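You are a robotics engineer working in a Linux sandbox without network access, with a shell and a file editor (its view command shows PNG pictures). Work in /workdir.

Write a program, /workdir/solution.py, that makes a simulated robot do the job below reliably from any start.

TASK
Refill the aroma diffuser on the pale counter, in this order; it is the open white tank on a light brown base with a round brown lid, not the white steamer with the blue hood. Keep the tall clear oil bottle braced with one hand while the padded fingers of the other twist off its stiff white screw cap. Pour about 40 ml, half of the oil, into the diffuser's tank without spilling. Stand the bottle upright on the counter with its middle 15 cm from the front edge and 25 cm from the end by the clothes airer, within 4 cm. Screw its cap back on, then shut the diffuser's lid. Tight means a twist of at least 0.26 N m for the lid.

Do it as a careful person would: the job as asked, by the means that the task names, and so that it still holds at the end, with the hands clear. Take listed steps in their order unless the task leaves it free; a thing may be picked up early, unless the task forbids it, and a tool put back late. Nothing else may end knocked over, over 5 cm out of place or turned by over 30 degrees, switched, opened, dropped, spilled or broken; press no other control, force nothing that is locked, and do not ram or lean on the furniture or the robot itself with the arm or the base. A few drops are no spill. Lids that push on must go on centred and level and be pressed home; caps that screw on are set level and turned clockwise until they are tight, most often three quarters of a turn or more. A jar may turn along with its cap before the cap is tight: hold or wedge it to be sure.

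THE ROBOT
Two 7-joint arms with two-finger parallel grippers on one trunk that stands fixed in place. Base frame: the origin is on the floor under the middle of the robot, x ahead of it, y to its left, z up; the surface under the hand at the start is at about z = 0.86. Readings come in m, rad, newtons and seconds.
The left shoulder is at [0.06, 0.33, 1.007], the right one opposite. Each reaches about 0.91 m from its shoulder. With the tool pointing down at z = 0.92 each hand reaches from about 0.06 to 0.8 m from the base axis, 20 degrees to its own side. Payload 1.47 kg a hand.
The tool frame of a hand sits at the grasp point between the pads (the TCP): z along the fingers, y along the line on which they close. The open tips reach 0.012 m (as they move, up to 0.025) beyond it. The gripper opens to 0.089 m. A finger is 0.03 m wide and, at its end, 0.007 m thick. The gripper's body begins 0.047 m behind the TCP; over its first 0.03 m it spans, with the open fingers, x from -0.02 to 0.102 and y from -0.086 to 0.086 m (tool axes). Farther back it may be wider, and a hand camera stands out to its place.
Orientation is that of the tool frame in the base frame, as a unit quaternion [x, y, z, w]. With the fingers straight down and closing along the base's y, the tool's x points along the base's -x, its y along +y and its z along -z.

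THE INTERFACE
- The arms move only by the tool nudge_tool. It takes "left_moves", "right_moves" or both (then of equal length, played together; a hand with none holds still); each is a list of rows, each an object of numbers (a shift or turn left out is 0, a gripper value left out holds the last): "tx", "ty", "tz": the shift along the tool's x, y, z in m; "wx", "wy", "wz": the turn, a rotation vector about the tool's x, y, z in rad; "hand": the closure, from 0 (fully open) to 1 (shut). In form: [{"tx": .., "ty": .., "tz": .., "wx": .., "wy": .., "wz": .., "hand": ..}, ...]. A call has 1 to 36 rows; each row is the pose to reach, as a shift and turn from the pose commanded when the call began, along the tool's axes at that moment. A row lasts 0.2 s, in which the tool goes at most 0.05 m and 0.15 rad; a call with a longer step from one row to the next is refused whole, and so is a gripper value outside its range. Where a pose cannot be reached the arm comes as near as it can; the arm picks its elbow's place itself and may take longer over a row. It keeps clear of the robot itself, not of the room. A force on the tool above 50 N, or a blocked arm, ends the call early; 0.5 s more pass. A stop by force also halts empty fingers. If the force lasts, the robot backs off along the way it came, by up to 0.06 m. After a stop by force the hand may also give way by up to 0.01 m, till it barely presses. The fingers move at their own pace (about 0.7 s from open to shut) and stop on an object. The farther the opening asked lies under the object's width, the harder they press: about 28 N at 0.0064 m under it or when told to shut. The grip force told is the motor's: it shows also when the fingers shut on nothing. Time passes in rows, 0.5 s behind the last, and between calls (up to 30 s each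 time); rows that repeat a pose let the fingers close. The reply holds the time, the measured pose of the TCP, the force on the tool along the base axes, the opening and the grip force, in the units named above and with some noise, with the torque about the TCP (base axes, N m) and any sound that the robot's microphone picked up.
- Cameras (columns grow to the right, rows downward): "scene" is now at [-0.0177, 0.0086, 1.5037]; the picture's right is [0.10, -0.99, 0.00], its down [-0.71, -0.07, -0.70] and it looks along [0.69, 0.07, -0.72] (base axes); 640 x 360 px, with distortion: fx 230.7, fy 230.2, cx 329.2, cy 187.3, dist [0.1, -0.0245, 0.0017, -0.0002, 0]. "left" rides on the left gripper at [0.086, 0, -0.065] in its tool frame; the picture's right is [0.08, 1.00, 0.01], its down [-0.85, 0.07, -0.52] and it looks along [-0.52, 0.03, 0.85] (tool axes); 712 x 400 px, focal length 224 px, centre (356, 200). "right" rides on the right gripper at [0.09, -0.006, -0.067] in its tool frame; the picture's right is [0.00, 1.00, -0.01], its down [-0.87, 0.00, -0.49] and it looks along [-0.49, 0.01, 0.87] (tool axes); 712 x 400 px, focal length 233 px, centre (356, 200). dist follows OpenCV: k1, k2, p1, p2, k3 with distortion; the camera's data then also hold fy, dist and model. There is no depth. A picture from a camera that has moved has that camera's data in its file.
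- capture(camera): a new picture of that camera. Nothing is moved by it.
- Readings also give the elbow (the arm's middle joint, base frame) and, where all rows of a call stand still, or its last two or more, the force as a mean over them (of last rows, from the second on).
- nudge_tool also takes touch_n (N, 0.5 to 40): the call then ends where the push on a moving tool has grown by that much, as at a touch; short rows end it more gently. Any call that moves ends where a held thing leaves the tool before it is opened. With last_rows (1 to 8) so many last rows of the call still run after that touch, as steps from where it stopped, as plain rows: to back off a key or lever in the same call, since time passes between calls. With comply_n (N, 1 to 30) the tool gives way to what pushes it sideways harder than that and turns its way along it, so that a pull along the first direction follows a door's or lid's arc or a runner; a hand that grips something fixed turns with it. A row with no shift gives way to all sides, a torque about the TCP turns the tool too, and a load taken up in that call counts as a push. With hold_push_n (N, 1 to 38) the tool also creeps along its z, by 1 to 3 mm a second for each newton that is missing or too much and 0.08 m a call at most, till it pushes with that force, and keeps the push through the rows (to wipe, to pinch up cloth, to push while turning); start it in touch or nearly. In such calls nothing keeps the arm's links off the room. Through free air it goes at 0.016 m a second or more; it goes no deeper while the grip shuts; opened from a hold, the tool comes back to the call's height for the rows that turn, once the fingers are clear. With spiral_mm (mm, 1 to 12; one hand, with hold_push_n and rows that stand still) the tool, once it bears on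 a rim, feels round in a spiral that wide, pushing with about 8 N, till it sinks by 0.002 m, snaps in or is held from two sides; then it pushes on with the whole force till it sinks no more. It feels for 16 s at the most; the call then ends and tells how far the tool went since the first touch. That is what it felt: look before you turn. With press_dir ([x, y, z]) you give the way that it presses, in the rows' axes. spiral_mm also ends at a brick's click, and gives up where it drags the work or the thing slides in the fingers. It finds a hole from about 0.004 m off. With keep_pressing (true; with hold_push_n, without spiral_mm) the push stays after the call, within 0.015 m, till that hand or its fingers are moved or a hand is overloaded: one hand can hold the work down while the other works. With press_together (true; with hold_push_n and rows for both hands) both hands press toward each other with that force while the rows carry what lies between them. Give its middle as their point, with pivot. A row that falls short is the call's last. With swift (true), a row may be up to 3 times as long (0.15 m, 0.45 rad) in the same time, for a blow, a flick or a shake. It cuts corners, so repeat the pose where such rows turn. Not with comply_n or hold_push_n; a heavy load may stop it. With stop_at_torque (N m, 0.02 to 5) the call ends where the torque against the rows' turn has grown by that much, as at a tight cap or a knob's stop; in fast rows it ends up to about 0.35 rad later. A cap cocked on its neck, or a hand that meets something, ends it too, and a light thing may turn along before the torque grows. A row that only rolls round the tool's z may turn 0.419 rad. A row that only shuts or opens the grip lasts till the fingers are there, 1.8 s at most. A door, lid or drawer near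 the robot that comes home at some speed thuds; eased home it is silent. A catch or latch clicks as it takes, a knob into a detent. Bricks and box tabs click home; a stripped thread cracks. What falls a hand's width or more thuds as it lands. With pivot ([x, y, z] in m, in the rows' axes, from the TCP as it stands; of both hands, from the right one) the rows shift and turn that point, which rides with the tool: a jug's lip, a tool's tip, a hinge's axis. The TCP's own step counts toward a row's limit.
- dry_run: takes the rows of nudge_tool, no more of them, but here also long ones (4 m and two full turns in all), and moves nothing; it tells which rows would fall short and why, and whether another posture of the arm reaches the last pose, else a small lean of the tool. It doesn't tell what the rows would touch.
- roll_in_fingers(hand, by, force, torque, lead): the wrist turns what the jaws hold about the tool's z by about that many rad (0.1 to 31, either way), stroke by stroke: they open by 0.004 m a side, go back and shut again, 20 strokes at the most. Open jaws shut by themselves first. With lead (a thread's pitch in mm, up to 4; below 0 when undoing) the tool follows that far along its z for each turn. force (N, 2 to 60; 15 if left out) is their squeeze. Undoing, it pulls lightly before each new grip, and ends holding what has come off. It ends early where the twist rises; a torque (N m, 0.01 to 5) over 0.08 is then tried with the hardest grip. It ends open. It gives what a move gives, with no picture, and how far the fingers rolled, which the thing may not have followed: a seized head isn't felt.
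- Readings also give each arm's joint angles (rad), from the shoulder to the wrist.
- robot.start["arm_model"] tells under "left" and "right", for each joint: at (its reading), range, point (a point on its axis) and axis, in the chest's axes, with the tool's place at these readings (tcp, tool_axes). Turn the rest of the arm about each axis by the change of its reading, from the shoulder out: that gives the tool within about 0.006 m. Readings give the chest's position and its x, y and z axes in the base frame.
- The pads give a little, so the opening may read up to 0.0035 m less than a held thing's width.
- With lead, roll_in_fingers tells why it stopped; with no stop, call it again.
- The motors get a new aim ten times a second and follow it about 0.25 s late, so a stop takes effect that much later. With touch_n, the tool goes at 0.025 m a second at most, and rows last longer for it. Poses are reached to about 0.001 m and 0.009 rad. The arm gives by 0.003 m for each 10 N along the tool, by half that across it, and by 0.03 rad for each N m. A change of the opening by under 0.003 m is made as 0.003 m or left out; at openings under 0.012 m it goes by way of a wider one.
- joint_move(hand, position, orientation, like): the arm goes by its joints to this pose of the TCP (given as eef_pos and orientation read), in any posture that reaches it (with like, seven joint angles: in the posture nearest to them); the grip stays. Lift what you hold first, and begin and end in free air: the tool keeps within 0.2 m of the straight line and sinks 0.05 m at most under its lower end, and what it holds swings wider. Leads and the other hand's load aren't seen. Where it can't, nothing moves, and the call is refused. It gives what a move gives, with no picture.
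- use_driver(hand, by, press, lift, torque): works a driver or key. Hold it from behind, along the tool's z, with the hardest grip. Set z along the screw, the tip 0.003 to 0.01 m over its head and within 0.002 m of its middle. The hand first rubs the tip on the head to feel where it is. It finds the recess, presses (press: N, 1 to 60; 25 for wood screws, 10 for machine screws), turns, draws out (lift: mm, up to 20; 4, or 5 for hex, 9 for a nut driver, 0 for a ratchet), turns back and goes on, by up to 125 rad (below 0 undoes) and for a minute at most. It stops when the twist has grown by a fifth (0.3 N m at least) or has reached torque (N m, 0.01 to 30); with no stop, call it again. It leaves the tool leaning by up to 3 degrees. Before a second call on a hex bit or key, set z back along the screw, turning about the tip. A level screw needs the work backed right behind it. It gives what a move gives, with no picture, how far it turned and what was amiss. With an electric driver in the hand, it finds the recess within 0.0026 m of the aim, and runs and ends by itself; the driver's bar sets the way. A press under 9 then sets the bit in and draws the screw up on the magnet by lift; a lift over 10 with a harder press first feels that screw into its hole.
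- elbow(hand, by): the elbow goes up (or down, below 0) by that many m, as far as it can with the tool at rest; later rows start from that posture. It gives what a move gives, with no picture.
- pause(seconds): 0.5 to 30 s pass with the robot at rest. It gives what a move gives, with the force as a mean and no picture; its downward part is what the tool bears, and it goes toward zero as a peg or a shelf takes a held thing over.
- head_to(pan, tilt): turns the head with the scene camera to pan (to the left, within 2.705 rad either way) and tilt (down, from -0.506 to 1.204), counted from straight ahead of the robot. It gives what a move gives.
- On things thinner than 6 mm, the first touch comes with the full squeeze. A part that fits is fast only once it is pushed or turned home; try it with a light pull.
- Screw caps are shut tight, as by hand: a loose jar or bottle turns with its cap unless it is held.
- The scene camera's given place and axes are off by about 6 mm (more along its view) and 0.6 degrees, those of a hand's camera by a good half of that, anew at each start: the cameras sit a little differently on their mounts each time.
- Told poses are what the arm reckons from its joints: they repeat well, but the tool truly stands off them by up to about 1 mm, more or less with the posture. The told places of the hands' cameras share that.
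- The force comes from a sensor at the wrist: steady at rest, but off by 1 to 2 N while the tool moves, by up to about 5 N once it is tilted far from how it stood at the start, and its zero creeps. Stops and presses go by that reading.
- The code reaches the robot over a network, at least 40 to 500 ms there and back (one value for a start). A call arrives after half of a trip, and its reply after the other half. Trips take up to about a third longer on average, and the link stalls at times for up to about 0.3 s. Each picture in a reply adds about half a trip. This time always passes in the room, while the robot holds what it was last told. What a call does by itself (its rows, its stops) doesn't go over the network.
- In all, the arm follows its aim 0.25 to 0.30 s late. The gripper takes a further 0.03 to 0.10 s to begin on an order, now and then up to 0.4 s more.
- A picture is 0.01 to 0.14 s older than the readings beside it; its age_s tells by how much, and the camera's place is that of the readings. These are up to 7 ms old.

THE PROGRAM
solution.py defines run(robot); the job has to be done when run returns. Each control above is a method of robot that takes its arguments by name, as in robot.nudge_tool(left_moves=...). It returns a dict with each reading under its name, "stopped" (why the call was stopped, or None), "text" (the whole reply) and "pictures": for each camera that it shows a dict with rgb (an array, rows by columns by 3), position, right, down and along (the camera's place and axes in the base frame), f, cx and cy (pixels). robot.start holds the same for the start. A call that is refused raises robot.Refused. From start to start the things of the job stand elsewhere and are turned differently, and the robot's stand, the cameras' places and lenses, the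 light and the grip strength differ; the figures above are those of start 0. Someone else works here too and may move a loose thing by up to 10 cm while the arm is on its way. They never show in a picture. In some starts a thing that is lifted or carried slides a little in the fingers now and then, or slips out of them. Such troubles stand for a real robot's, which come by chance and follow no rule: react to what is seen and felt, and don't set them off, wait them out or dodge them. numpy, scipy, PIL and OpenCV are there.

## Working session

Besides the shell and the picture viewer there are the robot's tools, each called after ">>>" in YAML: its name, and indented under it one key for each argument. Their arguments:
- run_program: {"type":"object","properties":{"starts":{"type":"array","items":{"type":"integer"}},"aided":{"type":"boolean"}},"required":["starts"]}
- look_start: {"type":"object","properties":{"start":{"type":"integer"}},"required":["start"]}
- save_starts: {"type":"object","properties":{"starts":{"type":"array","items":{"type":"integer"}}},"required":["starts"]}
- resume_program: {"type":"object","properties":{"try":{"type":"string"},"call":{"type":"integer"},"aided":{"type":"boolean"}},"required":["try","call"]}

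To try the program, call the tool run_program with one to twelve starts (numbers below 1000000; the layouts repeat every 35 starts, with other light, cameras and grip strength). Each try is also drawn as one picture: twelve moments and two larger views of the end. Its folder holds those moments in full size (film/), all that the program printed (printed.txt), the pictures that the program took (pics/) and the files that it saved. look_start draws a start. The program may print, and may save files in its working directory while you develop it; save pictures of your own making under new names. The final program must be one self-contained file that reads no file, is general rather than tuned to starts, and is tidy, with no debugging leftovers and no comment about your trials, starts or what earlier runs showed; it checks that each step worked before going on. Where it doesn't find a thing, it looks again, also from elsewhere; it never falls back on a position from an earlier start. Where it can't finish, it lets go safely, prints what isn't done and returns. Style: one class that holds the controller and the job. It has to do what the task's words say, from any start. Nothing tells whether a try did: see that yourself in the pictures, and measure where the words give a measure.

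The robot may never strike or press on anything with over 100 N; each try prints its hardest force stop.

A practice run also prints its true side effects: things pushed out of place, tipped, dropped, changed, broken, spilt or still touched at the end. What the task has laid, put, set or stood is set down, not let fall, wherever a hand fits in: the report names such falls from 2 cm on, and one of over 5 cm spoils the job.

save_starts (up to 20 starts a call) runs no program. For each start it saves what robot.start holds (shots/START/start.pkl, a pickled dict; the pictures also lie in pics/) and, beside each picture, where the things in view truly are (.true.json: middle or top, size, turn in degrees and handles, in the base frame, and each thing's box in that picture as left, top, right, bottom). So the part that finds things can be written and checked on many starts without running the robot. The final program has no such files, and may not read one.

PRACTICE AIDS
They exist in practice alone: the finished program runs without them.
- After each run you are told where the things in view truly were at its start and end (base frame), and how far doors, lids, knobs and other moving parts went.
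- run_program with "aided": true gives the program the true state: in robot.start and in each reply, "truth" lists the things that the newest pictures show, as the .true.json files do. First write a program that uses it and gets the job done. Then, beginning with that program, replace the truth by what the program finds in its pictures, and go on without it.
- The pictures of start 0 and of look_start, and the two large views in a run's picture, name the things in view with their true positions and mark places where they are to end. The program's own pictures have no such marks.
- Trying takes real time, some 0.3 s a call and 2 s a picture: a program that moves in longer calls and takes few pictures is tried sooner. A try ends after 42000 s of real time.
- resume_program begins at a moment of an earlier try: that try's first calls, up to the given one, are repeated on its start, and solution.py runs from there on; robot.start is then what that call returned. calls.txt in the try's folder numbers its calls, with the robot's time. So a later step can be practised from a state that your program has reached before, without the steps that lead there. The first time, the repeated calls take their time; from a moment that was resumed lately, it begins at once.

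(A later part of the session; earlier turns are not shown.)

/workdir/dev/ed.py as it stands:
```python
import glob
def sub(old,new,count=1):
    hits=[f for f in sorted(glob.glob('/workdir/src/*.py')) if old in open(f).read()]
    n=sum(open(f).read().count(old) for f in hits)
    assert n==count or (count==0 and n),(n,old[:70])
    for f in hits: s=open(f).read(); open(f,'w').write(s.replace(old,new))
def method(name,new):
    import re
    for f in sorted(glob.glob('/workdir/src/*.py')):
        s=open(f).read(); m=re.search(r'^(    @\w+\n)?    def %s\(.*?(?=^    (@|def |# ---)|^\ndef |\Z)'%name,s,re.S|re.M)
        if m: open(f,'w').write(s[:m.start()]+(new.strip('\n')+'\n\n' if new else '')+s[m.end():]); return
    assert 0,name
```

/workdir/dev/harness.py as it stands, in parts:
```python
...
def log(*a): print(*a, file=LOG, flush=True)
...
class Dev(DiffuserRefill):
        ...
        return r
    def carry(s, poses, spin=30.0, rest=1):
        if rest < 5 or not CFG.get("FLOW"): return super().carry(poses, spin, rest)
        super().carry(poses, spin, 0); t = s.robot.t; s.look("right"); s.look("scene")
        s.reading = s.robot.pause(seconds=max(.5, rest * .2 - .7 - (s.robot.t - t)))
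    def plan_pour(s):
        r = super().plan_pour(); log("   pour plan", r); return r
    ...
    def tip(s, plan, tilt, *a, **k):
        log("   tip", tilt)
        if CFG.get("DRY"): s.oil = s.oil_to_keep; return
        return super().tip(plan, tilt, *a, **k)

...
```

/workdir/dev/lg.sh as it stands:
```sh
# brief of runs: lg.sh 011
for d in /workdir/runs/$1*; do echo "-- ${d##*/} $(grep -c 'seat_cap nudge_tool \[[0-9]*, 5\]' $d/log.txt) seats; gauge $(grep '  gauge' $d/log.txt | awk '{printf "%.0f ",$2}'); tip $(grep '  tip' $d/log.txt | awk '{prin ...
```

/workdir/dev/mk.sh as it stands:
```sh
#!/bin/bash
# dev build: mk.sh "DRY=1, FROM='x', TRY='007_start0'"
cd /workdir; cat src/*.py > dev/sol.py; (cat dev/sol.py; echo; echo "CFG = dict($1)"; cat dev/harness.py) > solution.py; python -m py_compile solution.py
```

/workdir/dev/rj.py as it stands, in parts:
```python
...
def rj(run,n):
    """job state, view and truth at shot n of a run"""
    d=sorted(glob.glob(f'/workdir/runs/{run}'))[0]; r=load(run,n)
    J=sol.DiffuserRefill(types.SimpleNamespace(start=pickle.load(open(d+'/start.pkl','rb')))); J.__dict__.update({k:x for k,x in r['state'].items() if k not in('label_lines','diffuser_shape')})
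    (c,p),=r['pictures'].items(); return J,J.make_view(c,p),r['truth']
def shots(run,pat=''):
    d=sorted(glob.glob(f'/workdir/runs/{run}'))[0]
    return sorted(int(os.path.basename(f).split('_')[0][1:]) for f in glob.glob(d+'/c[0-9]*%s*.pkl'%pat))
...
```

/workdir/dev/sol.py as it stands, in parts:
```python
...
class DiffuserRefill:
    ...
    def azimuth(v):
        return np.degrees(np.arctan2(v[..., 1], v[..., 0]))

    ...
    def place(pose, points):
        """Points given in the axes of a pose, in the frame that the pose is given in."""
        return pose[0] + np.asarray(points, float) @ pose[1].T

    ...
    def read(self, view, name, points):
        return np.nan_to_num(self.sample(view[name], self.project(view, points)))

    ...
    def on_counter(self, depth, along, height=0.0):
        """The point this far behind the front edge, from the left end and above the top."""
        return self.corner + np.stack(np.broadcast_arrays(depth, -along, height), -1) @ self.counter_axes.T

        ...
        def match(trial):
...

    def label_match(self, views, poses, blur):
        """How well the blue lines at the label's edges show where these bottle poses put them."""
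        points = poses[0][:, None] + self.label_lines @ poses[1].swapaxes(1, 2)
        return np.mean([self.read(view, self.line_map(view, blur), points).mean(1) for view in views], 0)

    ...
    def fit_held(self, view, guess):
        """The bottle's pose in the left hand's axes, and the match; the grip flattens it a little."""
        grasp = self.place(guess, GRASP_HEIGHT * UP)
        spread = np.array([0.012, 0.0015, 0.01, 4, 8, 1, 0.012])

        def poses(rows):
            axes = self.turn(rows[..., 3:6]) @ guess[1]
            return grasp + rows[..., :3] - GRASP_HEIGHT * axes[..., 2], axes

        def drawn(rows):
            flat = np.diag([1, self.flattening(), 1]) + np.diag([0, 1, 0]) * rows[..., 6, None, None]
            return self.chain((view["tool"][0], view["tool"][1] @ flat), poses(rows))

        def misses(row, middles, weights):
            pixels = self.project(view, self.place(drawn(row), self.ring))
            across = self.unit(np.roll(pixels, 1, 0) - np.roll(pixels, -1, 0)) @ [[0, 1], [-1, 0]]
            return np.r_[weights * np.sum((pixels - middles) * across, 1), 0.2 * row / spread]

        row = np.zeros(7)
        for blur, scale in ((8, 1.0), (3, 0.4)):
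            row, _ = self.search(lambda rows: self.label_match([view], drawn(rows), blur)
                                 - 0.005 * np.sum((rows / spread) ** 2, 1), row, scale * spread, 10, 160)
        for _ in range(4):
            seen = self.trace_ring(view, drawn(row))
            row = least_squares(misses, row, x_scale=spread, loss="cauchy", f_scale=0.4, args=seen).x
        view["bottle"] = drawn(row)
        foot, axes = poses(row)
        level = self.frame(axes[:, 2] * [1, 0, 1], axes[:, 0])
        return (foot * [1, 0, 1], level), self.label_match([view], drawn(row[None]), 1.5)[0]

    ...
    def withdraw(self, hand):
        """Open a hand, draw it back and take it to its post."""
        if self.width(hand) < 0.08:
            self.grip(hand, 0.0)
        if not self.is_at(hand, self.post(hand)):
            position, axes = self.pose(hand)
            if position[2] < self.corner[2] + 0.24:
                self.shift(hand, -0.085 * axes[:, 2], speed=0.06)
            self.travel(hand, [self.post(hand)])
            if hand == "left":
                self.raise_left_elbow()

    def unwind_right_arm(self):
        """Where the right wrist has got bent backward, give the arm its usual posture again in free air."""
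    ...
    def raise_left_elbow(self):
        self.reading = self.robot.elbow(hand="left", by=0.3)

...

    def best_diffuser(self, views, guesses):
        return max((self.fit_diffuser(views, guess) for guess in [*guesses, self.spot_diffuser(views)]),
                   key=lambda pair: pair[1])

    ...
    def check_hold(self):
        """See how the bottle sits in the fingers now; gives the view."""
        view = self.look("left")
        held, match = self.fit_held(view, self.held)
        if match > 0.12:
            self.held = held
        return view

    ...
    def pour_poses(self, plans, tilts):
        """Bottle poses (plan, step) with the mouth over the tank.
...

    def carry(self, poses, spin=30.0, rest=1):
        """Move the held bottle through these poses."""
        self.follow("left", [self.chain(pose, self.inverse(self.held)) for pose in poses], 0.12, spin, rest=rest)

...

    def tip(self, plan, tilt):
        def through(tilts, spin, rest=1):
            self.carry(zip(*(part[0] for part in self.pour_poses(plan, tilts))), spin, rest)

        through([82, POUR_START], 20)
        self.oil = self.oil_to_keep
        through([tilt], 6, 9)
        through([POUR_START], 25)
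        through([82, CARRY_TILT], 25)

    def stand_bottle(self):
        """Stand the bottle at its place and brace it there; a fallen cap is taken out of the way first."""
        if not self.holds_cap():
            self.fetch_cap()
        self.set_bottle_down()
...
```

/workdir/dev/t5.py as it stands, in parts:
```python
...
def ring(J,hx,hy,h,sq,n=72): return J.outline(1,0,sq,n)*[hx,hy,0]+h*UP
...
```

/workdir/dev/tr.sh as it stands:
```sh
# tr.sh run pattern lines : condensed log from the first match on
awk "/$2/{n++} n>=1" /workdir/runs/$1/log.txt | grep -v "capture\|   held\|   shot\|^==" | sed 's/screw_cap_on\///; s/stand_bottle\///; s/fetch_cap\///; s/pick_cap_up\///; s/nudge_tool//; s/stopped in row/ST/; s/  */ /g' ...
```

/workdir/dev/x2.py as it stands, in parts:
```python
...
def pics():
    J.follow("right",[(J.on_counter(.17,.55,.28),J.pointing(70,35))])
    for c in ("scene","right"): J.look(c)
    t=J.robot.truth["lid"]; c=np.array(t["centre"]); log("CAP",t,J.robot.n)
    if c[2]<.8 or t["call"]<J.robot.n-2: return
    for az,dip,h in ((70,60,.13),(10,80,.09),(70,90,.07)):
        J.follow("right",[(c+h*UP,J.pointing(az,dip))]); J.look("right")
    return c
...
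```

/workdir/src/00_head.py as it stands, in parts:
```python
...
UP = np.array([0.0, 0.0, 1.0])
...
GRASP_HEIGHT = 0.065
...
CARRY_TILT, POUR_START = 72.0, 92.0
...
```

```bash
cd /workdir/dev; cat > t20.py <<'E'
from rj import *
for run in sys.argv[1:]:
    ref=None;print(run)
    for n in shots(run,'check_hold'):
        J,v,T=rj(run,n); t=T['diffuser oil bottle']; tilt=t.get('tilt') or 0; o=[]
        if 20<n<29 or n in(35,42,49,51): continue
        if tilt<60: ref=None; continue
        g=ref or J.held; up=(v['tool'][1]@g[1])[2]; L=J.label_lines; tr=J.trace_ring
        for depth in ((0,) if tilt<76 else (0,.012,.02,.028)):
            dry=J.ring@up>=(J.ring@up).min()+depth
            J.label_lines=J.ring[dry] if depth else L; J.trace_ring=lambda *a:(lambda m,w:(m,w*dry))(*tr(*a))
            h,m=J.fit_held(v,g); o.append('%5.1f m%.2f'%(np.degrees(h[1][2,2]),m))
        if tilt<76: ref=h
        print(('%d %3d '%(n,tilt)+'|'.join(o)).ljust(56))
E
(python t20.py 009_start11 009_start9 > /tmp/m1 & python t20.py 009_start30 009_start2 > /tmp/m2; wait); paste /tmp/m1 /tmp/m2
```

```text
009_start11	009_start30
19  60  -0.2 m0.60                                      	20  71   0.6 m0.65                                      
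20  72  -0.4 m0.57                                      	29  72   0.0 m0.57                                      
29  69  -2.8 m0.52                                      	30  88  -0.1 m0.50|  0.2 m0.74|  0.2 m0.72|  0.1 m0.73  
30  88  -7.0 m0.40| -2.2 m0.51| -2.1 m0.51| -2.1 m0.54  	32  99  -2.1 m0.26|  0.6 m0.63|  0.5 m0.67|  0.2 m0.69  
32 103 -11.1 m0.42| -2.6 m0.58| -2.0 m0.56| -1.6 m0.59  	34  71   0.6 m0.64                                      
34  81  -2.9 m0.54| -2.9 m0.77| -2.8 m0.76| -2.8 m0.75  	36  69  -4.7 m0.53                                      
36  72  -2.5 m0.50                                      	37  88  -4.3 m0.45| -4.1 m0.74| -3.9 m0.72| -3.8 m0.74  
37  88  -2.3 m0.43| -2.3 m0.52| -2.2 m0.52| -2.2 m0.55  	39 101  -3.7 m0.33| -3.9 m0.65| -4.1 m0.71| -4.2 m0.72  
39 100 -11.5 m0.42| -2.5 m0.59| -2.4 m0.57| -2.2 m0.61  	41  70  -5.7 m0.57                                      
41  81  -2.8 m0.57| -2.8 m0.77| -2.7 m0.76| -2.7 m0.76  	43  72  -6.8 m0.59                                      
43  68  -6.6 m0.52                                      	44  88  -6.4 m0.45| -6.3 m0.71| -6.3 m0.68| -6.4 m0.69  
44  88  -8.4 m0.47| -6.4 m0.51| -6.1 m0.51| -6.0 m0.54  	46 104  -6.2 m0.36| -5.7 m0.62| -6.0 m0.62| -6.1 m0.64  
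46 106 -14.7 m0.39| -6.3 m0.55| -6.1 m0.52| -5.8 m0.55  	48  69  -8.4 m0.51                                      
48  80  -6.5 m0.57| -6.5 m0.76| -6.4 m0.75| -6.4 m0.75  	009_start2
009_start9	19  60   0.8 m0.60                                      
19  60   0.4 m0.58                                      	20  71   0.8 m0.64                                      
20  72   0.5 m0.60                                      	29  72   0.8 m0.59                                      
29  72   0.2 m0.55                                      	30  88  -1.6 m0.44|  0.6 m0.85|  0.7 m0.85|  0.4 m0.84  
30  88   0.4 m0.39| -2.4 m0.75|  0.2 m0.84|  0.1 m0.85  	32  99   0.9 m0.45|  1.1 m0.80|  0.9 m0.85|  1.1 m0.85  
32  99   2.0 m0.36| -2.1 m0.68|  0.3 m0.83|  0.3 m0.87  	34  71   0.7 m0.63                                      
34  72   0.5 m0.59                                      	36  72   0.8 m0.58                                      
36  72   0.2 m0.55                                      	37  88   0.6 m0.42|  0.6 m0.85|  0.3 m0.85|  0.2 m0.84  
37  88   0.4 m0.39|  0.3 m0.80|  0.3 m0.82|  0.2 m0.85  	39 101   1.4 m0.39|  0.8 m0.80|  1.0 m0.81|  0.6 m0.81  
39 101  -0.7 m0.38|  0.3 m0.74|  0.4 m0.82|  0.4 m0.86  	41  71   0.8 m0.62                                      
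41  72   0.4 m0.58                                      	43  72   0.8 m0.58                                      
43  72   0.1 m0.56                                      	44  88   1.0 m0.43|  0.5 m0.85|  0.9 m0.84|  0.4 m0.84  
44  88   0.1 m0.41|  0.2 m0.80|  0.1 m0.82| -0.0 m0.85  	46 104   1.0 m0.44|  0.8 m0.82|  0.5 m0.81|  0.3 m0.80  
46 103   0.5 m0.37|  0.3 m0.76|  0.4 m0.81|  0.5 m0.85  	48  71   0.7 m0.54                                      
48  72   0.5 m0.58                                      	
```

```bash
cd /workdir/dev; bash lg.sh 011 | cut -c1-120; grep -h "pour plan" ../runs/011*/log.txt | cut -c1-130; ls ../runs/014_start69/pics | tr '\n' ' ' | sed 's/[0-9a-z_]*.json//g'; cat ../runs/014_start69/pics/$(ls ../runs/014_start69/pics | grep json | tail -1) | head -c 600; sed -n 40,62p ../runs/014_start69/calls.txt | cut -c1-110
```

```text
-- 011_start18 1 seats; gauge 80 81 43 43 ; tip 104.2 ; rolls -7.0 4.7 ; 0 alarms; calls 95 t 212.7
-- 011_start27 3 seats; gauge 81 81 43 43 ; tip 104.1 ; rolls -7.2 4.7 ; 0 alarms; calls 118 t 281.6
-- 011_start34 1 seats; gauge 79 79 43 43 ; tip 104.3 ; rolls -4.0 4.4 ; 0 alarms; calls 88 t 171.0
TROUBLE shut_lid the lid is out of reach
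TROUBLE shut_lid the lid is out of reach
TROUBLE shut_lid the lid is out of reach
TROUBLE shut_lid the lid is out of reach
-- 011_start7 2 seats; gauge 80 80 44 44 ; tip 104.2 ; rolls -6.8 4.4 ; 1 alarms; calls 107 t 240.6
   pour plan (array([[-110.222,   28.204,    0.043,    0.   ,    0.01 ,    0.047,   -0.056,    0.101]]), np.float64(0.000662347212
   pour plan (array([[ 10.391, -89.956,   0.042,   0.   ,   0.012,  -0.001,  -0.001,   0.001]]), np.float64(0.02053490345947872))
   pour plan (array([[-44.765,  48.254,   0.1  ,   0.   ,   0.012,   0.   ,  -0.   ,  -0.008]]), np.float64(0.0158355500007236))
   pour plan (array([[ 10.219, -68.69 ,   0.1  ,   0.   ,   0.012,   0.   ,  -0.001,   0.003]]), np.float64(0.011096644843013113))
   pour plan (array([[  9.666, -72.558,   0.1  ,   0.   ,   0.017,   0.001,   0.001,   0.002]]), np.float64(0.012612524515195941))
 000_left.png  000_right.png  000_scene.png  006_scene.png  007_left.png  008_right.png  009_left.png  010_scene.png  011_right.png  013_left.png  016_left.png  019_left.png  023_left.png  035_left.png  039_left.png  040_left.png  042_scene.png  043_right.png  046_left.png  047_scene.png  048_right.png  050_left.png  051_scene.png  052_right.png  061_left.png  062_left.png  070_left.png  096_scene.png  097_left.png  098_right.png  100_left.png  101_right.png  111_scene.png  112_left.png  113_right.png  114_left.png  115_scene.png  116_right.png {"position": [0.3941, -0.2832, 1.277], "right": [0.9157, -0.4005, -0.0347], "down": [-0.3414, -0.7291, -0.5932], "along": [0.2123, 0.555, -0.8043], "f": 253.6, "cx": 356.0, "cy": 200.0, "age_s": 0.029}40 93.3 s capture
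41 94.0 s capture
42 94.5 s capture
43 97.6 s nudge_tool
44 102.9 s nudge_tool
45 105.0 s nudge_tool
46 107.3 s nudge_tool
47 111.2 s nudge_tool
48 113.5 s pause
49 113.9 s capture
50 114.5 s capture
51 118.9 s nudge_tool
52 120.1 s elbow
53 124.2 s nudge_tool
54 125.6 s nudge_tool
55 127.3 s nudge_tool
56 127.7 s capture
57 132.5 s nudge_tool
58 134.6 s nudge_tool
59 138.2 s nudge_tool
60 140.7 s nudge_tool
61 142.6 s nudge_tool
62 144.9 s nudge_tool
```

```bash
cd /workdir/dev; cat > /tmp/a.py <<'E'
import sys; sys.path.insert(0,'/workdir/dev')
from rj import *
pics('014_start69',['040_l','050_l','061_l','062_l','051_s','052_r'],3,fx=.7,out='/tmp/o.png')
E
python /tmp/a.py; sed -n 40,52p ../runs/011_start34/calls.txt | tr '\n' ';'
```

```text
40 75.0 s capture;41 80.7 s nudge_tool;42 80.8 s capture;43 81.1 s capture;44 81.3 s capture;45 84.1 s nudge_tool;46 84.2 s capture;47 84.5 s capture;48 84.7 s capture;49 87.2 s nudge_tool;50 90.5 s nudge_tool;51 90.7 s capture;52 90.9 s capture;
```

View /tmp/o.png

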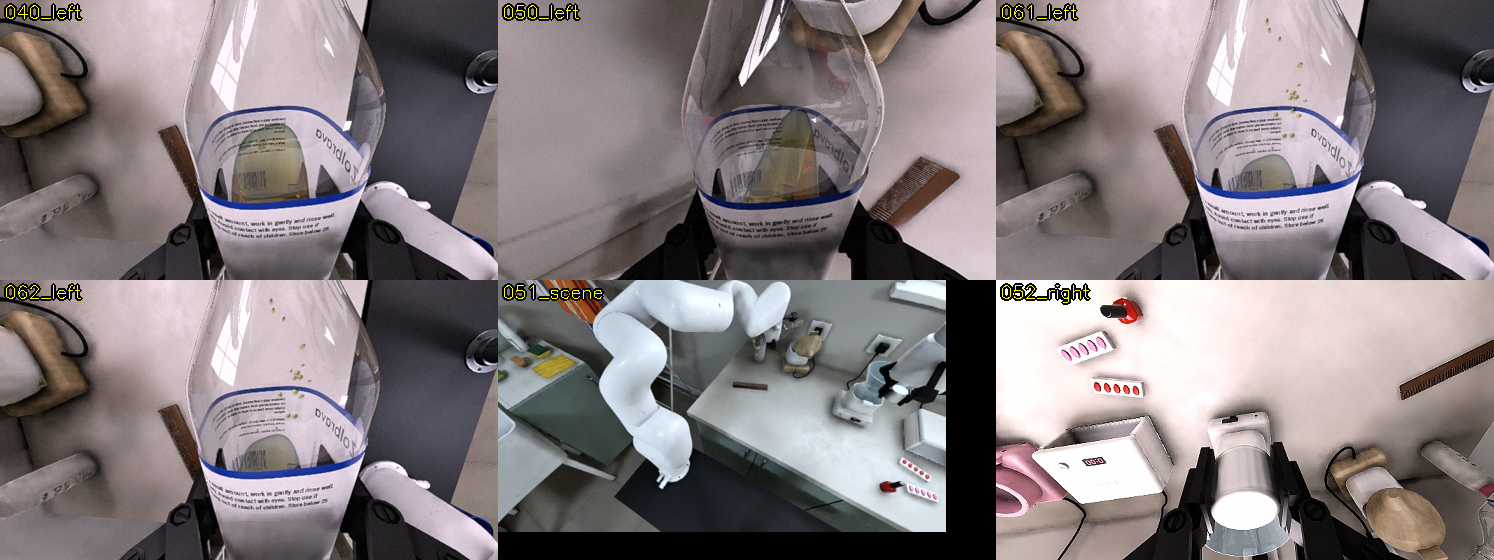

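```bash
cd /workdir/dev; python - <<'E'
from ed import *
sub('''    def label_match(self, views, poses, blur):
        """How well the blue lines at the label's edges show where these bottle poses put them."""
        points = poses[0][:, None] + self.label_lines @ poses[1].swapaxes(1, 2)
''','''    def label_match(self, views, poses, blur, lines=None):
        """How well the blue lines at the label's edges, or a part of them, show where these bottle poses put them."""
        points = poses[0][:, None] + (self.label_lines if lines is None else lines) @ poses[1].swapaxes(1, 2)
''')
sub('''        """The bottle's pose in the left hand's axes, and the match; the grip flattens it a little."""
        grasp = self.place(guess, GRASP_HEIGHT * UP)
''','''        """The bottle's pose in the left hand's axes, and the match.

        The grip flattens the bottle a little. Oil bends the light, so lines that lie under it are left out.
        """
        grasp, up = self.place(guess, GRASP_HEIGHT * UP), view["tool"][1][2] @ guess[1]
        dry = (self.ring @ up > np.min(self.ring @ up) + 0.02) | (up[2] > 0.22)
        lines = self.label_lines if dry.all() else self.ring[dry]
''')
sub("np.r_[weights * np.sum(","np.r_[dry * weights * np.sum(")
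sub("self.label_match([view], drawn(rows), blur)","self.label_match([view], drawn(rows), blur, lines)")
sub("drawn(row[None]), 1.5)[0]","drawn(row[None]), 1.5, lines)[0]")
method("tip",'''
    def tip(self, plan, tilt):
        """Tip the bottle to this tilt and back, making up for any slide in the fingers."""
        def through(tilts, spin):
            self.carry(zip(*(part[0] for part in self.pour_poses(plan, tilts))), spin)

        through([82, POUR_START], 20)
        self.oil = self.oil_to_keep
        for _ in range(2):
            self.check_hold()
            through([tilt], 6)
        through([POUR_START], 25)
        through([82, CARRY_TILT], 25)
''')
sub("def carry(self, poses, spin=30.0, rest=1):","def carry(self, poses, spin=30.0):")
sub("0.12, spin, rest=rest)","0.12, spin)")
sub('''        self.raise_left_elbow()
        later =''','''        self.raise_left_elbow()
        self.face_the_work()
        later =''')
sub('''    def best_diffuser(''','''    def face_the_work(self):
        pan = np.radians(self.azimuth(self.on_counter(0.35, 0.35)))
        self.reading = self.robot.head_to(pan=float(pan), tilt=0.8)

    def best_diffuser(''')
s=open('harness.py').read()
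a=s.index("    def carry(s,"); b=s.index("    def plan_pour")
s=s[:a]+s[b:]
s=s.replace('''        return super().tip(plan, tilt, *a, **k)''','''        t = s.robot.t; super().tip(plan, tilt, *a, **k); log("   tipped", "%.1f" % (s.robot.t - t))''')
open('harness.py','w').write(s)
E
cat > pl.sh <<'E'
# pour data
for d in /workdir/runs/$1*; do echo "${d##*/} yaw,h $(grep 'pour plan' $d/log.txt | tr -d '[],' | awk '{printf "%.0f %.0f; ",$(NF-7),$(NF-6)*1000}') gauge $(grep '  gauge' $d/log.txt | awk '{printf "%.0f ",$2}') tip $(grep '  tip' $d/log.txt | awk '{printf "%.1f ",$2}') pitch $(grep '   held' $d/log.txt | tr -d '[],' | awk '{printf "%.1f ",$7*57.3}')"; done
E
sed -i "s/grep '  tip'/grep '  tip '/" lg.sh; ./mk.sh ""
```

```text
(no output)
```

>>> run_program:
  starts: [69,15,17,19,20,21,23,24]
  aided: true

```text
start 69: the program ran to its end; ended at 254 s after 105 calls; force stops 0; side effects: none; picture: runs/015_start69/film.png
truly, at the start (base frame, m): diffuser oil bottle middle [0.483, -0.016, 0.972], turned -63.0 degrees; aroma diffuser middle [0.783, 0.047, 0.923], turned 112.0 degrees; grooming counter middle [0.514, -1.023, 0.848], turned 88.0 degrees; aroma diffuser hood middle [0.705, 0.016, 1.036], turned to 95.0 degrees (shut 0.0, open 95.0); lid middle [0.483, -0.016, 1.068], turned 21.0 degrees; face steamer hood middle [0.603, -0.246, 1.036], turned to -0.0 degrees (shut 0.0, open 95.0)
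truly, at the end (base frame, m): diffuser oil bottle middle [0.399, 0.128, 0.972], turned -82.0 degrees; aroma diffuser middle [0.783, 0.047, 0.923], turned 112.0 degrees; grooming counter middle [0.514, -1.023, 0.848], turned 88.0 degrees; aroma diffuser hood middle [0.784, 0.047, 1.004], turned to -0.0 degrees (shut 0.0, open 95.0); lid middle [0.399, 0.128, 1.067], turned -72.0 degrees; face steamer hood middle [0.603, -0.246, 1.036], turned to -0.0 degrees (shut 0.0, open 95.0); comb middle [0.533, 0.194, 0.867], turned 111.0 degrees; face steamer switch middle [0.534, -0.251, 0.891], slid to 0.0 (shut 0.0, open 0.014); nail polish bottle middle [0.319, -0.367, 0.901], turned -81.0 degrees; white hand cream pump bottle pump middle [0.743, 0.237, 1.033], slid to -0.0 (shut 0.0, open 0.014); face steamer middle [0.603, -0.246, 0.923], turned -92.0 degrees; nail tip holder middle [0.429, -0.452, 0.874], turned -108.0 degrees; nail tip holder middle [0.354, -0.467, 0.874], turned -84.0 degrees; hand cream pump bottle middle [0.747, 0.233, 0.936], turned -138.0 degrees; nail lamp timer button middle [0.531, -0.573, 0.955], slid to -0.0 (shut 0.0, open 0.003); nail lamp middle [0.572, -0.525, 0.909], turned -92.0 degrees
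truly, parts that move: aroma diffuser hood turns from 0 (shut) to 95 (open) degrees: 95 at the start, -0 to 95 on the way, -0 at the end; face steamer hood turns from 0 (shut) to 95 (open) degrees: -0 at the start, -0 to -0 on the way, -0 at the end; face steamer switch slides from 0 (shut) to 14 (open) mm: 0 at the start, 0 to 0 on the way, 0 at the end; nail lamp timer button slides from 0 (shut) to 3 (open) mm: -0 at the start, -0 to -0 on the way, -0 at the end; white hand cream pump bottle pump slides from 0 (shut) to 14 (open) mm: -0 at the start, -0 to -0 on the way, -0 at the end
Done; about 40 ml of oil are left in the bottle.
calls 105 t 250.2

start 15: the program ran to its end; ended at 298 s after 104 calls; force stops 0; side effects: none; picture: runs/015_start15/film.png
truly, at the start (base frame, m): diffuser oil bottle middle [0.477, -0.064, 0.959], turned 70.0 degrees; aroma diffuser middle [0.636, -0.048, 0.91], turned -120.0 degrees; grooming counter middle [0.531, -1.015, 0.835], turned 89.0 degrees; aroma diffuser hood middle [0.706, -0.087, 1.024], turned to 91.5 degrees (shut 0.0, open 95.0); lid middle [0.477, -0.064, 1.054], turned 70.0 degrees; face steamer hood middle [0.606, -0.236, 1.023], turned to -0.0 degrees (shut 0.0, open 95.0); nail polish bottle middle [0.341, -0.34, 0.888], turned -95.0 degrees; face steamer switch middle [0.537, -0.243, 0.878], slid to 0.0 (shut 0.0, open 0.014); aroma diffuser switch middle [0.572, -0.021, 0.878], slid to 0.0 (shut 0.0, open 0.014); comb middle [0.496, 0.286, 0.854], turned -154.0 degrees; white hand cream pump bottle pump middle [0.738, 0.244, 1.02], slid to -0.0 (shut 0.0, open 0.014); face steamer middle [0.606, -0.236, 0.91], turned -91.0 degrees; nail tip holder middle [0.44, -0.425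, 0.861], turned -75.0 degrees
truly, at the end (base frame, m): diffuser oil bottle middle [0.396, 0.124, 0.959], turned 96.0 degrees; aroma diffuser middle [0.636, -0.048, 0.91], turned -120.0 degrees; grooming counter middle [0.531, -1.015, 0.835], turned 89.0 degrees; aroma diffuser hood middle [0.636, -0.047, 0.991], turned to -0.0 degrees (shut 0.0, open 95.0); lid middle [0.396, 0.124, 1.054], turned -177.0 degrees; face steamer hood middle [0.606, -0.236, 1.023], turned to -0.0 degrees (shut 0.0, open 95.0); comb middle [0.496, 0.286, 0.854], turned -154.0 degrees; nail polish bottle middle [0.341, -0.34, 0.888], turned -95.0 degrees; face steamer switch middle [0.537, -0.243, 0.878], slid to 0.0 (shut 0.0, open 0.014); white hand cream pump bottle pump middle [0.738, 0.244, 1.02], slid to -0.0 (shut 0.0, open 0.014); face steamer middle [0.606, -0.236, 0.91], turned -91.0 degrees; nail tip holder middle [0.44, -0.425, 0.861], turned -75.0 degrees; nail tip holder middle [0.362, -0.461, 0.861], turned -83.0 degrees; aroma diffuser switch middle [0.572, -0.021, 0.878], slid to 0.0 (shut 0.0, open 0.014); hand cream pump bottle middle [0.744, 0.243, 0.923], turned -95.0 degrees; nail lamp timer button middle [0.54, -0.565, 0.942], slid to -0.0 (shut 0.0, open 0.003)
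truly, parts that move: aroma diffuser hood turns from 0 (shut) to 95 (open) degrees: 91.5 at the start, -0 to 91.6 on the way, -0 at the end; face steamer hood turns from 0 (shut) to 95 (open) degrees: -0 at the start, -0 to -0 on the way, -0 at the end; face steamer switch slides from 0 (shut) to 14 (open) mm: 0 at the start, 0 to 0 on the way, 0 at the end; aroma diffuser switch slides from 0 (shut) to 14 (open) mm: 0 at the start, 0 to 0 on the way, 0 at the end; white hand cream pump bottle pump slides from 0 (shut) to 14 (open) mm: -0 at the start, -0 to -0 on the way, -0 at the end; nail lamp timer button slides from 0 (shut) to 3 (open) mm: -0 at the start, -0 to -0 on the way, -0 at the end
Done; about 37 ml of oil are left in the bottle.
calls 104 t 292.9

start 17: the program ran to its end; ended at 234 s after 88 calls; force stops 0; side effects: none; picture: runs/015_start17/film.png
truly, at the start (base frame, m): diffuser oil bottle middle [0.545, -0.036, 0.964], turned -5.0 degrees; aroma diffuser middle [0.708, 0.049, 0.915], turned -108.0 degrees; grooming counter middle [0.621, -0.985, 0.84], turned 92.0 degrees; aroma diffuser hood middle [0.788, 0.023, 1.028], turned to 95.0 degrees (shut 0.0, open 95.0); lid middle [0.545, -0.036, 1.059], turned 13.0 degrees; face steamer hood middle [0.648, -0.203, 1.028], turned to -0.0 degrees (shut 0.0, open 95.0); nail polish bottle middle [0.396, -0.339, 0.894], turned -63.0 degrees; face steamer switch middle [0.58, -0.214, 0.884], slid to 0.0 (shut 0.0, open 0.014)
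truly, at the end (base frame, m): diffuser oil bottle middle [0.414, 0.151, 0.964], turned 5.0 degrees; aroma diffuser middle [0.708, 0.049, 0.915], turned -108.0 degrees; grooming counter middle [0.621, -0.985, 0.84], turned 92.0 degrees; aroma diffuser hood middle [0.788, 0.023, 1.028], turned to 95.0 degrees (shut 0.0, open 95.0); lid middle [0.414, 0.151, 1.059], turned 126.0 degrees; comb middle [0.565, 0.249, 0.86], turned -152.0 degrees; aroma diffuser switch middle [0.64, 0.062, 0.884], slid to 0.0 (shut 0.0, open 0.014); hand cream pump bottle middle [0.751, 0.303, 0.929], turned -92.0 degrees; face steamer hood middle [0.648, -0.203, 1.028], turned to -0.0 degrees (shut 0.0, open 95.0)
truly, parts that move: aroma diffuser hood turns from 0 (shut) to 95 (open) degrees: 95 at the start, 95 to 95 on the way, 95 at the end; face steamer hood turns from 0 (shut) to 95 (open) degrees: -0 at the start, -0 to -0 on the way, -0 at the end; face steamer switch slides from 0 (shut) to 14 (open) mm: 0 at the start, 0 to 0 on the way, 0 at the end; nail lamp timer button slides from 0 (shut) to 3 (open) mm: -0 at the start, -0 to -0 on the way, -0 at the end; white hand cream pump bottle pump slides from 0 (shut) to 14 (open) mm: -0 at the start, -0 to -0 on the way, -0 at the end; aroma diffuser switch slides from 0 (shut) to 14 (open) mm: 0 at the start, 0 to 0 on the way, 0 at the end
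The right hand could not be taken clear: the right hand has no room to move
Not done: shut the lid, check the bottle's place. Reason: the right hand has no room to move
calls 88 t 233.4

start 19: the program ran to its end; ended at 257 s after 96 calls; force stops 0; side effects: none; picture: runs/015_start19/film.png
truly, at the start (base frame, m): diffuser oil bottle middle [0.474, -0.098, 0.974], turned -73.0 degrees; aroma diffuser middle [0.65, -0.109, 0.925], turned -119.0 degrees; grooming counter middle [0.393, -1.095, 0.85], turned 83.0 degrees; aroma diffuser hood middle [0.723, -0.15, 1.038], turned to 95.0 degrees (shut 0.0, open 95.0); lid middle [0.474, -0.098, 1.069], turned -73.0 degrees; face steamer hood middle [0.546, -0.328, 1.038], turned to -0.0 degrees (shut 0.0, open 95.0); comb middle [0.508, 0.192, 0.87], turned 150.0 degrees; white hand cream pump bottle pump middle [0.732, 0.154, 1.035], slid to -0.0 (shut 0.0, open 0.014); face steamer switch middle [0.477, -0.328, 0.894], slid to 0.0 (shut 0.0, open 0.014); nail polish bottle middle [0.267, -0.429, 0.904], turned -69.0 degrees; aroma diffuser switch middle [0.586, -0.082, 0.894], slid to 0.0 (shut 0.0, open 0.014); face steamer middle [0.546, -0.328, 0.925], turned -97.0 degrees
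truly, at the end (base frame, m): diffuser oil bottle middle [0.375, 0.07, 0.974], turned -82.0 degrees; aroma diffuser middle [0.65, -0.109, 0.925], turned -119.0 degrees; grooming counter middle [0.393, -1.095, 0.85], turned 83.0 degrees; aroma diffuser hood middle [0.65, -0.109, 1.007], turned to -0.0 degrees (shut 0.0, open 95.0); lid middle [0.375, 0.07, 1.07], turned 19.0 degrees; face steamer hood middle [0.546, -0.328, 1.038], turned to -0.0 degrees (shut 0.0, open 95.0); comb middle [0.508, 0.192, 0.87], turned 150.0 degrees; face steamer switch middle [0.477, -0.328, 0.894], slid to 0.0 (shut 0.0, open 0.014); nail polish bottle middle [0.267, -0.429, 0.904], turned -69.0 degrees; white hand cream pump bottle pump middle [0.732, 0.154, 1.035], slid to -0.0 (shut 0.0, open 0.014); face steamer middle [0.546, -0.328, 0.925], turned -97.0 degrees; nail tip holder middle [0.357, -0.522, 0.877], turned -55.0 degrees; nail tip holder middle [0.28, -0.527, 0.877], turned -89.0 degrees; hand cream pump bottle middle [0.736, 0.149, 0.939], turned -135.0 degrees; aroma diffuser switch middle [0.586, -0.082, 0.894], slid to 0.0 (shut 0.0, open 0.014); nail lamp timer button middle [0.447, -0.648, 0.958], slid to -0.0 (shut 0.0, open 0.003)
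truly, parts that move: aroma diffuser hood turns from 0 (shut) to 95 (open) degrees: 95 at the start, -0 to 95 on the way, -0 at the end; face steamer hood turns from 0 (shut) to 95 (open) degrees: -0 at the start, -0 to -0 on the way, -0 at the end; white hand cream pump bottle pump slides from 0 (shut) to 14 (open) mm: -0 at the start, -0 to -0 on the way, -0 at the end; face steamer switch slides from 0 (shut) to 14 (open) mm: 0 at the start, 0 to 0 on the way, 0 at the end; aroma diffuser switch slides from 0 (shut) to 14 (open) mm: 0 at the start, 0 to 0 on the way, 0 at the end; nail lamp timer button slides from 0 (shut) to 3 (open) mm: -0 at the start, -0 to -0 on the way, -0 at the end
Done; about 40 ml of oil are left in the bottle.
calls 96 t 253.0

start 20: the program ran to its end; ended at 273 s after 119 calls; force stops 0; side effects: none; picture: runs/015_start20/film.png
truly, at the start (base frame, m): diffuser oil bottle middle [0.511, -0.101, 0.961], turned 155.0 degrees; aroma diffuser middle [0.686, -0.081, 0.912], turned 164.0 degrees; grooming counter middle [0.47, -1.13, 0.837], turned 85.0 degrees; aroma diffuser hood middle [0.664, -0.16, 1.026], turned to 92.8 degrees (shut 0.0, open 95.0); lid middle [0.511, -0.101, 1.057], turned -174.0 degrees; comb middle [0.498, 0.157, 0.857], turned 149.0 degrees; face steamer hood middle [0.604, -0.359, 1.025], turned to -0.0 degrees (shut 0.0, open 95.0); white hand cream pump bottle pump middle [0.764, 0.107, 1.022], slid to -0.0 (shut 0.0, open 0.014); nail polish bottle middle [0.332, -0.461, 0.891], turned -173.0 degrees; face steamer switch middle [0.535, -0.36, 0.881], slid to 0.0 (shut 0.0, open 0.014)
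truly, at the end (base frame, m): diffuser oil bottle middle [0.42, 0.019, 0.961], turned -172.0 degrees; aroma diffuser middle [0.687, -0.081, 0.912], turned 164.0 degrees; grooming counter middle [0.47, -1.13, 0.837], turned 85.0 degrees; aroma diffuser hood middle [0.687, -0.081, 0.994], turned to -0.0 degrees (shut 0.0, open 95.0); lid middle [0.42, 0.019, 1.056], turned -50.0 degrees; face steamer hood middle [0.604, -0.359, 1.025], turned to -0.0 degrees (shut 0.0, open 95.0); comb middle [0.498, 0.157, 0.857], turned 149.0 degrees; nail polish bottle middle [0.332, -0.461, 0.891], turned -173.0 degrees; face steamer switch middle [0.535, -0.36, 0.881], slid to 0.0 (shut 0.0, open 0.014); white hand cream pump bottle pump middle [0.764, 0.107, 1.022], slid to -0.0 (shut 0.0, open 0.014); nail tip holder middle [0.442, -0.527, 0.864], turned -87.0 degrees; face steamer middle [0.605, -0.359, 0.912], turned -95.0 degrees; aroma diffuser switch middle [0.697, -0.013, 0.881], slid to 0.0 (shut 0.0, open 0.014); nail tip holder middle [0.344, -0.565, 0.864], turned -87.0 degrees; hand cream pump bottle middle [0.77, 0.105, 0.926], turned -106.0 degrees; nail lamp middle [0.558, -0.636, 0.899], turned -95.0 degrees
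truly, parts that move: aroma diffuser hood turns from 0 (shut) to 95 (open) degrees: 92.8 at the start, -0 to 92.9 on the way, -0 at the end; face steamer hood turns from 0 (shut) to 95 (open) degrees: -0 at the start, -0 to -0 on the way, -0 at the end; white hand cream pump bottle pump slides from 0 (shut) to 14 (open) mm: -0 at the start, -0 to -0 on the way, -0 at the end; face steamer switch slides from 0 (shut) to 14 (open) mm: 0 at the start, 0 to 0 on the way, 0 at the end; nail lamp timer button slides from 0 (shut) to 3 (open) mm: -0 at the start, -0 to -0 on the way, -0 at the end; aroma diffuser switch slides from 0 (shut) to 14 (open) mm: 0 at the start, 0 to 0 on the way, 0 at the end
Done; about 44 ml of oil are left in the bottle.
calls 119 t 271.6

start 21: the program ran to its end; ended at 220 s after 91 calls; force stops 0; side effects: none; picture: runs/015_start21/film.png
truly, at the start (base frame, m): diffuser oil bottle middle [0.464, -0.105, 0.969], turned -123.0 degrees; aroma diffuser middle [0.707, -0.025, 0.92], turned 54.0 degrees; grooming counter middle [0.469, -1.12, 0.845], turned 86.0 degrees; aroma diffuser hood middle [0.639, 0.024, 1.033], turned to 95.0 degrees (shut 0.0, open 95.0); lid middle [0.464, -0.105, 1.064], turned -123.0 degrees; face steamer hood middle [0.579, -0.345, 1.033], turned to -0.0 degrees (shut 0.0, open 95.0); face steamer switch middle [0.509, -0.349, 0.889], slid to 0.0 (shut 0.0, open 0.014); comb middle [0.556, 0.16, 0.865], turned -27.0 degrees; white hand cream pump bottle pump middle [0.73, 0.147, 1.03], slid to -0.0 (shut 0.0, open 0.014); nail polish bottle middle [0.312, -0.457, 0.899], turned -84.0 degrees; face steamer middle [0.579, -0.345, 0.92], turned -94.0 degrees
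truly, at the end (base frame, m): diffuser oil bottle middle [0.384, 0.035, 0.969], turned -90.0 degrees; aroma diffuser middle [0.707, -0.025, 0.92], turned 54.0 degrees; grooming counter middle [0.469, -1.12, 0.845], turned 86.0 degrees; aroma diffuser hood middle [0.707, -0.025, 1.002], turned to -0.0 degrees (shut 0.0, open 95.0); lid middle [0.384, 0.035, 1.064], turned -29.0 degrees; face steamer hood middle [0.579, -0.345, 1.033], turned to -0.0 degrees (shut 0.0, open 95.0); comb middle [0.556, 0.16, 0.865], turned -27.0 degrees; nail polish bottle middle [0.312, -0.457, 0.899], turned -84.0 degrees; face steamer switch middle [0.509, -0.349, 0.889], slid to 0.0 (shut 0.0, open 0.014); white hand cream pump bottle pump middle [0.73, 0.147, 1.03], slid to -0.0 (shut 0.0, open 0.014); face steamer middle [0.579, -0.345, 0.92], turned -94.0 degrees; nail tip holder middle [0.398, -0.525, 0.872], turned -90.0 degrees; nail tip holder middle [0.324, -0.559, 0.872], turned -86.0 degrees; hand cream pump bottle middle [0.736, 0.145, 0.934], turned -107.0 degrees; aroma diffuser cord middle [0.746, -0.008, 0.932]; nail lamp middle [0.541, -0.624, 0.907], turned -94.0 degrees
truly, parts that move: aroma diffuser hood turns from 0 (shut) to 95 (open) degrees: 95 at the start, 0 to 95 on the way, -0 at the end; face steamer hood turns from 0 (shut) to 95 (open) degrees: -0 at the start, -0 to -0 on the way, -0 at the end; face steamer switch slides from 0 (shut) to 14 (open) mm: 0 at the start, 0 to 0 on the way, 0 at the end; white hand cream pump bottle pump slides from 0 (shut) to 14 (open) mm: -0 at the start, -0 to -0 on the way, -0 at the end; nail lamp timer button slides from 0 (shut) to 3 (open) mm: -0 at the start, -0 to -0 on the way, -0 at the end
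Done; about 42 ml of oil are left in the bottle.
calls 91 t 218.7

start 23: the program ran to its end; ended at 272 s after 109 calls; force stops 0; side effects: none; picture: runs/015_start23/film.png
truly, at the start (base frame, m): 
truly, at the end (base frame, m): 
Done; about 42 ml of oil are left in the bottle.
calls 109 t 268.7

start 24: the program ran to its end; ended at 221 s after 91 calls; force stops 0; side effects: none; picture: runs/015_start24/film.png
truly, at the start (base frame, m): diffuser oil bottle middle [0.486, -0.05, 0.966], turned 24.0 degrees; aroma diffuser middle [0.685, 0.042, 0.917], turned -8.0 degrees; grooming counter middle [0.637, -0.997, 0.842], turned 97.0 degrees; aroma diffuser hood middle [0.696, 0.122, 1.032], turned to 91.0 degrees (shut 0.0, open 95.0); lid middle [0.486, -0.05, 1.061], turned 24.0 degrees; white hand cream pump bottle pump middle [0.653, 0.278, 1.027], slid to -0.0 (shut 0.0, open 0.014); face steamer hood middle [0.603, -0.215, 1.03], turned to -0.0 degrees (shut 0.0, open 95.0); comb middle [0.454, 0.31, 0.861], turned 158.0 degrees
truly, at the end (base frame, m): diffuser oil bottle middle [0.341, 0.124, 0.966], turned 1.0 degrees; aroma diffuser middle [0.685, 0.042, 0.917], turned -8.0 degrees; grooming counter middle [0.637, -0.997, 0.842], turned 97.0 degrees; aroma diffuser hood middle [0.685, 0.042, 0.998], turned to -0.0 degrees (shut 0.0, open 95.0); lid middle [0.341, 0.124, 1.061], turned 110.0 degrees; face steamer hood middle [0.603, -0.215, 1.03], turned to -0.0 degrees (shut 0.0, open 95.0); comb middle [0.454, 0.31, 0.861], turned 158.0 degrees; nail polish bottle middle [0.351, -0.361, 0.895], turned -149.0 degrees; face steamer switch middle [0.536, -0.231, 0.885], slid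 to 0.0 (shut 0.0, open 0.014); white hand cream pump bottle pump middle [0.653, 0.278, 1.027], slid to -0.0 (shut 0.0, open 0.014); face steamer middle [0.603, -0.215, 0.917], turned -83.0 degrees; nail tip holder middle [0.463, -0.444, 0.868], turned -55.0 degrees; hand cream pump bottle middle [0.657, 0.282, 0.93], turned -46.0 degrees; nail tip holder middle [0.393, -0.472, 0.868], turned -75.0 degrees; nail lamp middle [0.617, -0.496, 0.903], turned -83.0 degrees
truly, parts that move: aroma diffuser hood turns from 0 (shut) to 95 (open) degrees: 91 at the start, -0 to 91.1 on the way, -0 at the end; white hand cream pump bottle pump slides from 0 (shut) to 14 (open) mm: -0 at the start, -0 to -0 on the way, -0 at the end; face steamer hood turns from 0 (shut) to 95 (open) degrees: -0 at the start, -0 to -0 on the way, -0 at the end; face steamer switch slides from 0 (shut) to 14 (open) mm: 0 at the start, 0 to 0 on the way, 0 at the end; nail lamp timer button slides from 0 (shut) to 3 (open) mm: -0 at the start, -0 to -0 on the way, -0 at the end; aroma diffuser switch slides from 0 (shut) to 14 (open) mm: 0 at the start, 0 to 0 on the way, 0 at the end
Done; about 44 ml of oil are left in the bottle.
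calls 91 t 219.9
```

```bash
cd /workdir/dev; bash lg.sh 015 | grep -v "TROUBLE shut_lid the right" | sed 's/gauge.*rolls/rolls/' | cut -c1-150; bash pl.sh 015; bash tr.sh 015_start17 "seat_cap" 100 260 | tail -5; for s in 69 15 17 19 20 21 23 24; do echo -n "$s: $(grep -c 'seat_cap nudge_tool \[[0-9]*, 5\]' ../runs/015_start$s/log.txt) "; done
```

```text
-- 015_start15 1 seats; rolls -7.0 4.6 ; 0 alarms; calls 104 t 292.9
-- 015_start17 2 seats; rolls -7.0 4.4 ; 0 alarms; calls 88 t 233.4
-- 015_start19 2 seats; rolls -7.0 4.7 ; 0 alarms; calls 96 t 253.0
-- 015_start20 1 seats; rolls -7.0 4.4 ; 0 alarms; calls 119 t 271.6
-- 015_start21 1 seats; rolls -7.0 4.7 ; 0 alarms; calls 91 t 218.7
-- 015_start23 2 seats; rolls -6.8 4.4 ; 0 alarms; calls 109 t 268.7
-- 015_start24 1 seats; rolls -7.2 4.5 ; 0 alarms; calls 91 t 219.9
-- 015_start69 1 seats; rolls -4.0 4.7 ; 0 alarms; calls 105 t 250.2
TROUBLE shut_lid the lid is still open
015_start15 yaw,h 0 0;  gauge 80 80 37 37  tip 104.7 18.3  pitch 0.6 0.6 -6.1 -6.0 -6.3 -8.9 -8.7 -10.1 -7.7 -7.7 0.0 
015_start17 yaw,h -90 42;  gauge 80 79 40 40  tip 104.7 15.0  pitch 0.2 0.3 0.3 0.3 0.3 0.5 0.2 -0.4 0.4 0.4 0.2 
015_start19 yaw,h 0 0;  gauge 80 81 40 40  tip 104.6 15.7  pitch 0.2 0.6 1.0 0.9 -1.1 -1.1 -2.5 -1.1 -0.7 -0.7 0.2 
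015_start20 yaw,h -90 42;  gauge 81 81 44 44  tip 104.5 13.3  pitch -0.1 -0.5 -0.1 -0.1 -0.2 -0.1 0.1 0.5 0.4 0.4 -0.0 
015_start21 yaw,h -22 47;  gauge 78 78 42 42  tip 104.8 12.3  pitch 0.4 0.2 0.5 0.4 0.5 0.3 0.3 0.2 0.4 0.3 0.3 
015_start23 yaw,h 0 0;  gauge 82 82 42 42  tip 104.4 14.6  pitch 0.0 -0.3 -0.4 -0.4 -0.5 -0.2 -0.5 -0.6 -0.4 -0.5 -0.0 
015_start24 yaw,h -90 43;  gauge 81 81 44 44  tip 104.5 12.3  pitch -0.6 -0.5 -0.1 -0.1 -0.3 -0.3 -0.2 -0.9 -0.1 -0.1 0.1 
015_start69 yaw,h 36 97;  gauge 79 79 40 41  tip 104.7 15.9  pitch -0.0 -0.4 -0.3 -0.3 -0.6 -0.5 -0.3 -0.3 -0.3 -0.3 0.4 
TROUBLE shut_lid the right hand has no room to move
#85 t226.0 let_go/withdraw/grip [2] p[0.413 0.159 0.922] w88.9 F[0.3 0.1 0.1] 
#86 t229.0 let_go/withdraw/shift [11] p[0.406 0.244 0.922] w88.9 F[0.4 0.3 0. ] 
#87 t231.8 let_go/withdraw/travel [9] p[0.429 0.254 1.107] w88.9 F[0.3 0.1 0. ] 
#88 t233.4 let_go/withdraw/raise_left_elbow elbow ['left', 0.3] p[0.429 0.254 1.107] w88.9 F[ 0.4 -0.1 -0.1] 
69: 1 15: 1 17: 2 19: 2 20: 1 21: 1 23: 2 24: 1 
```

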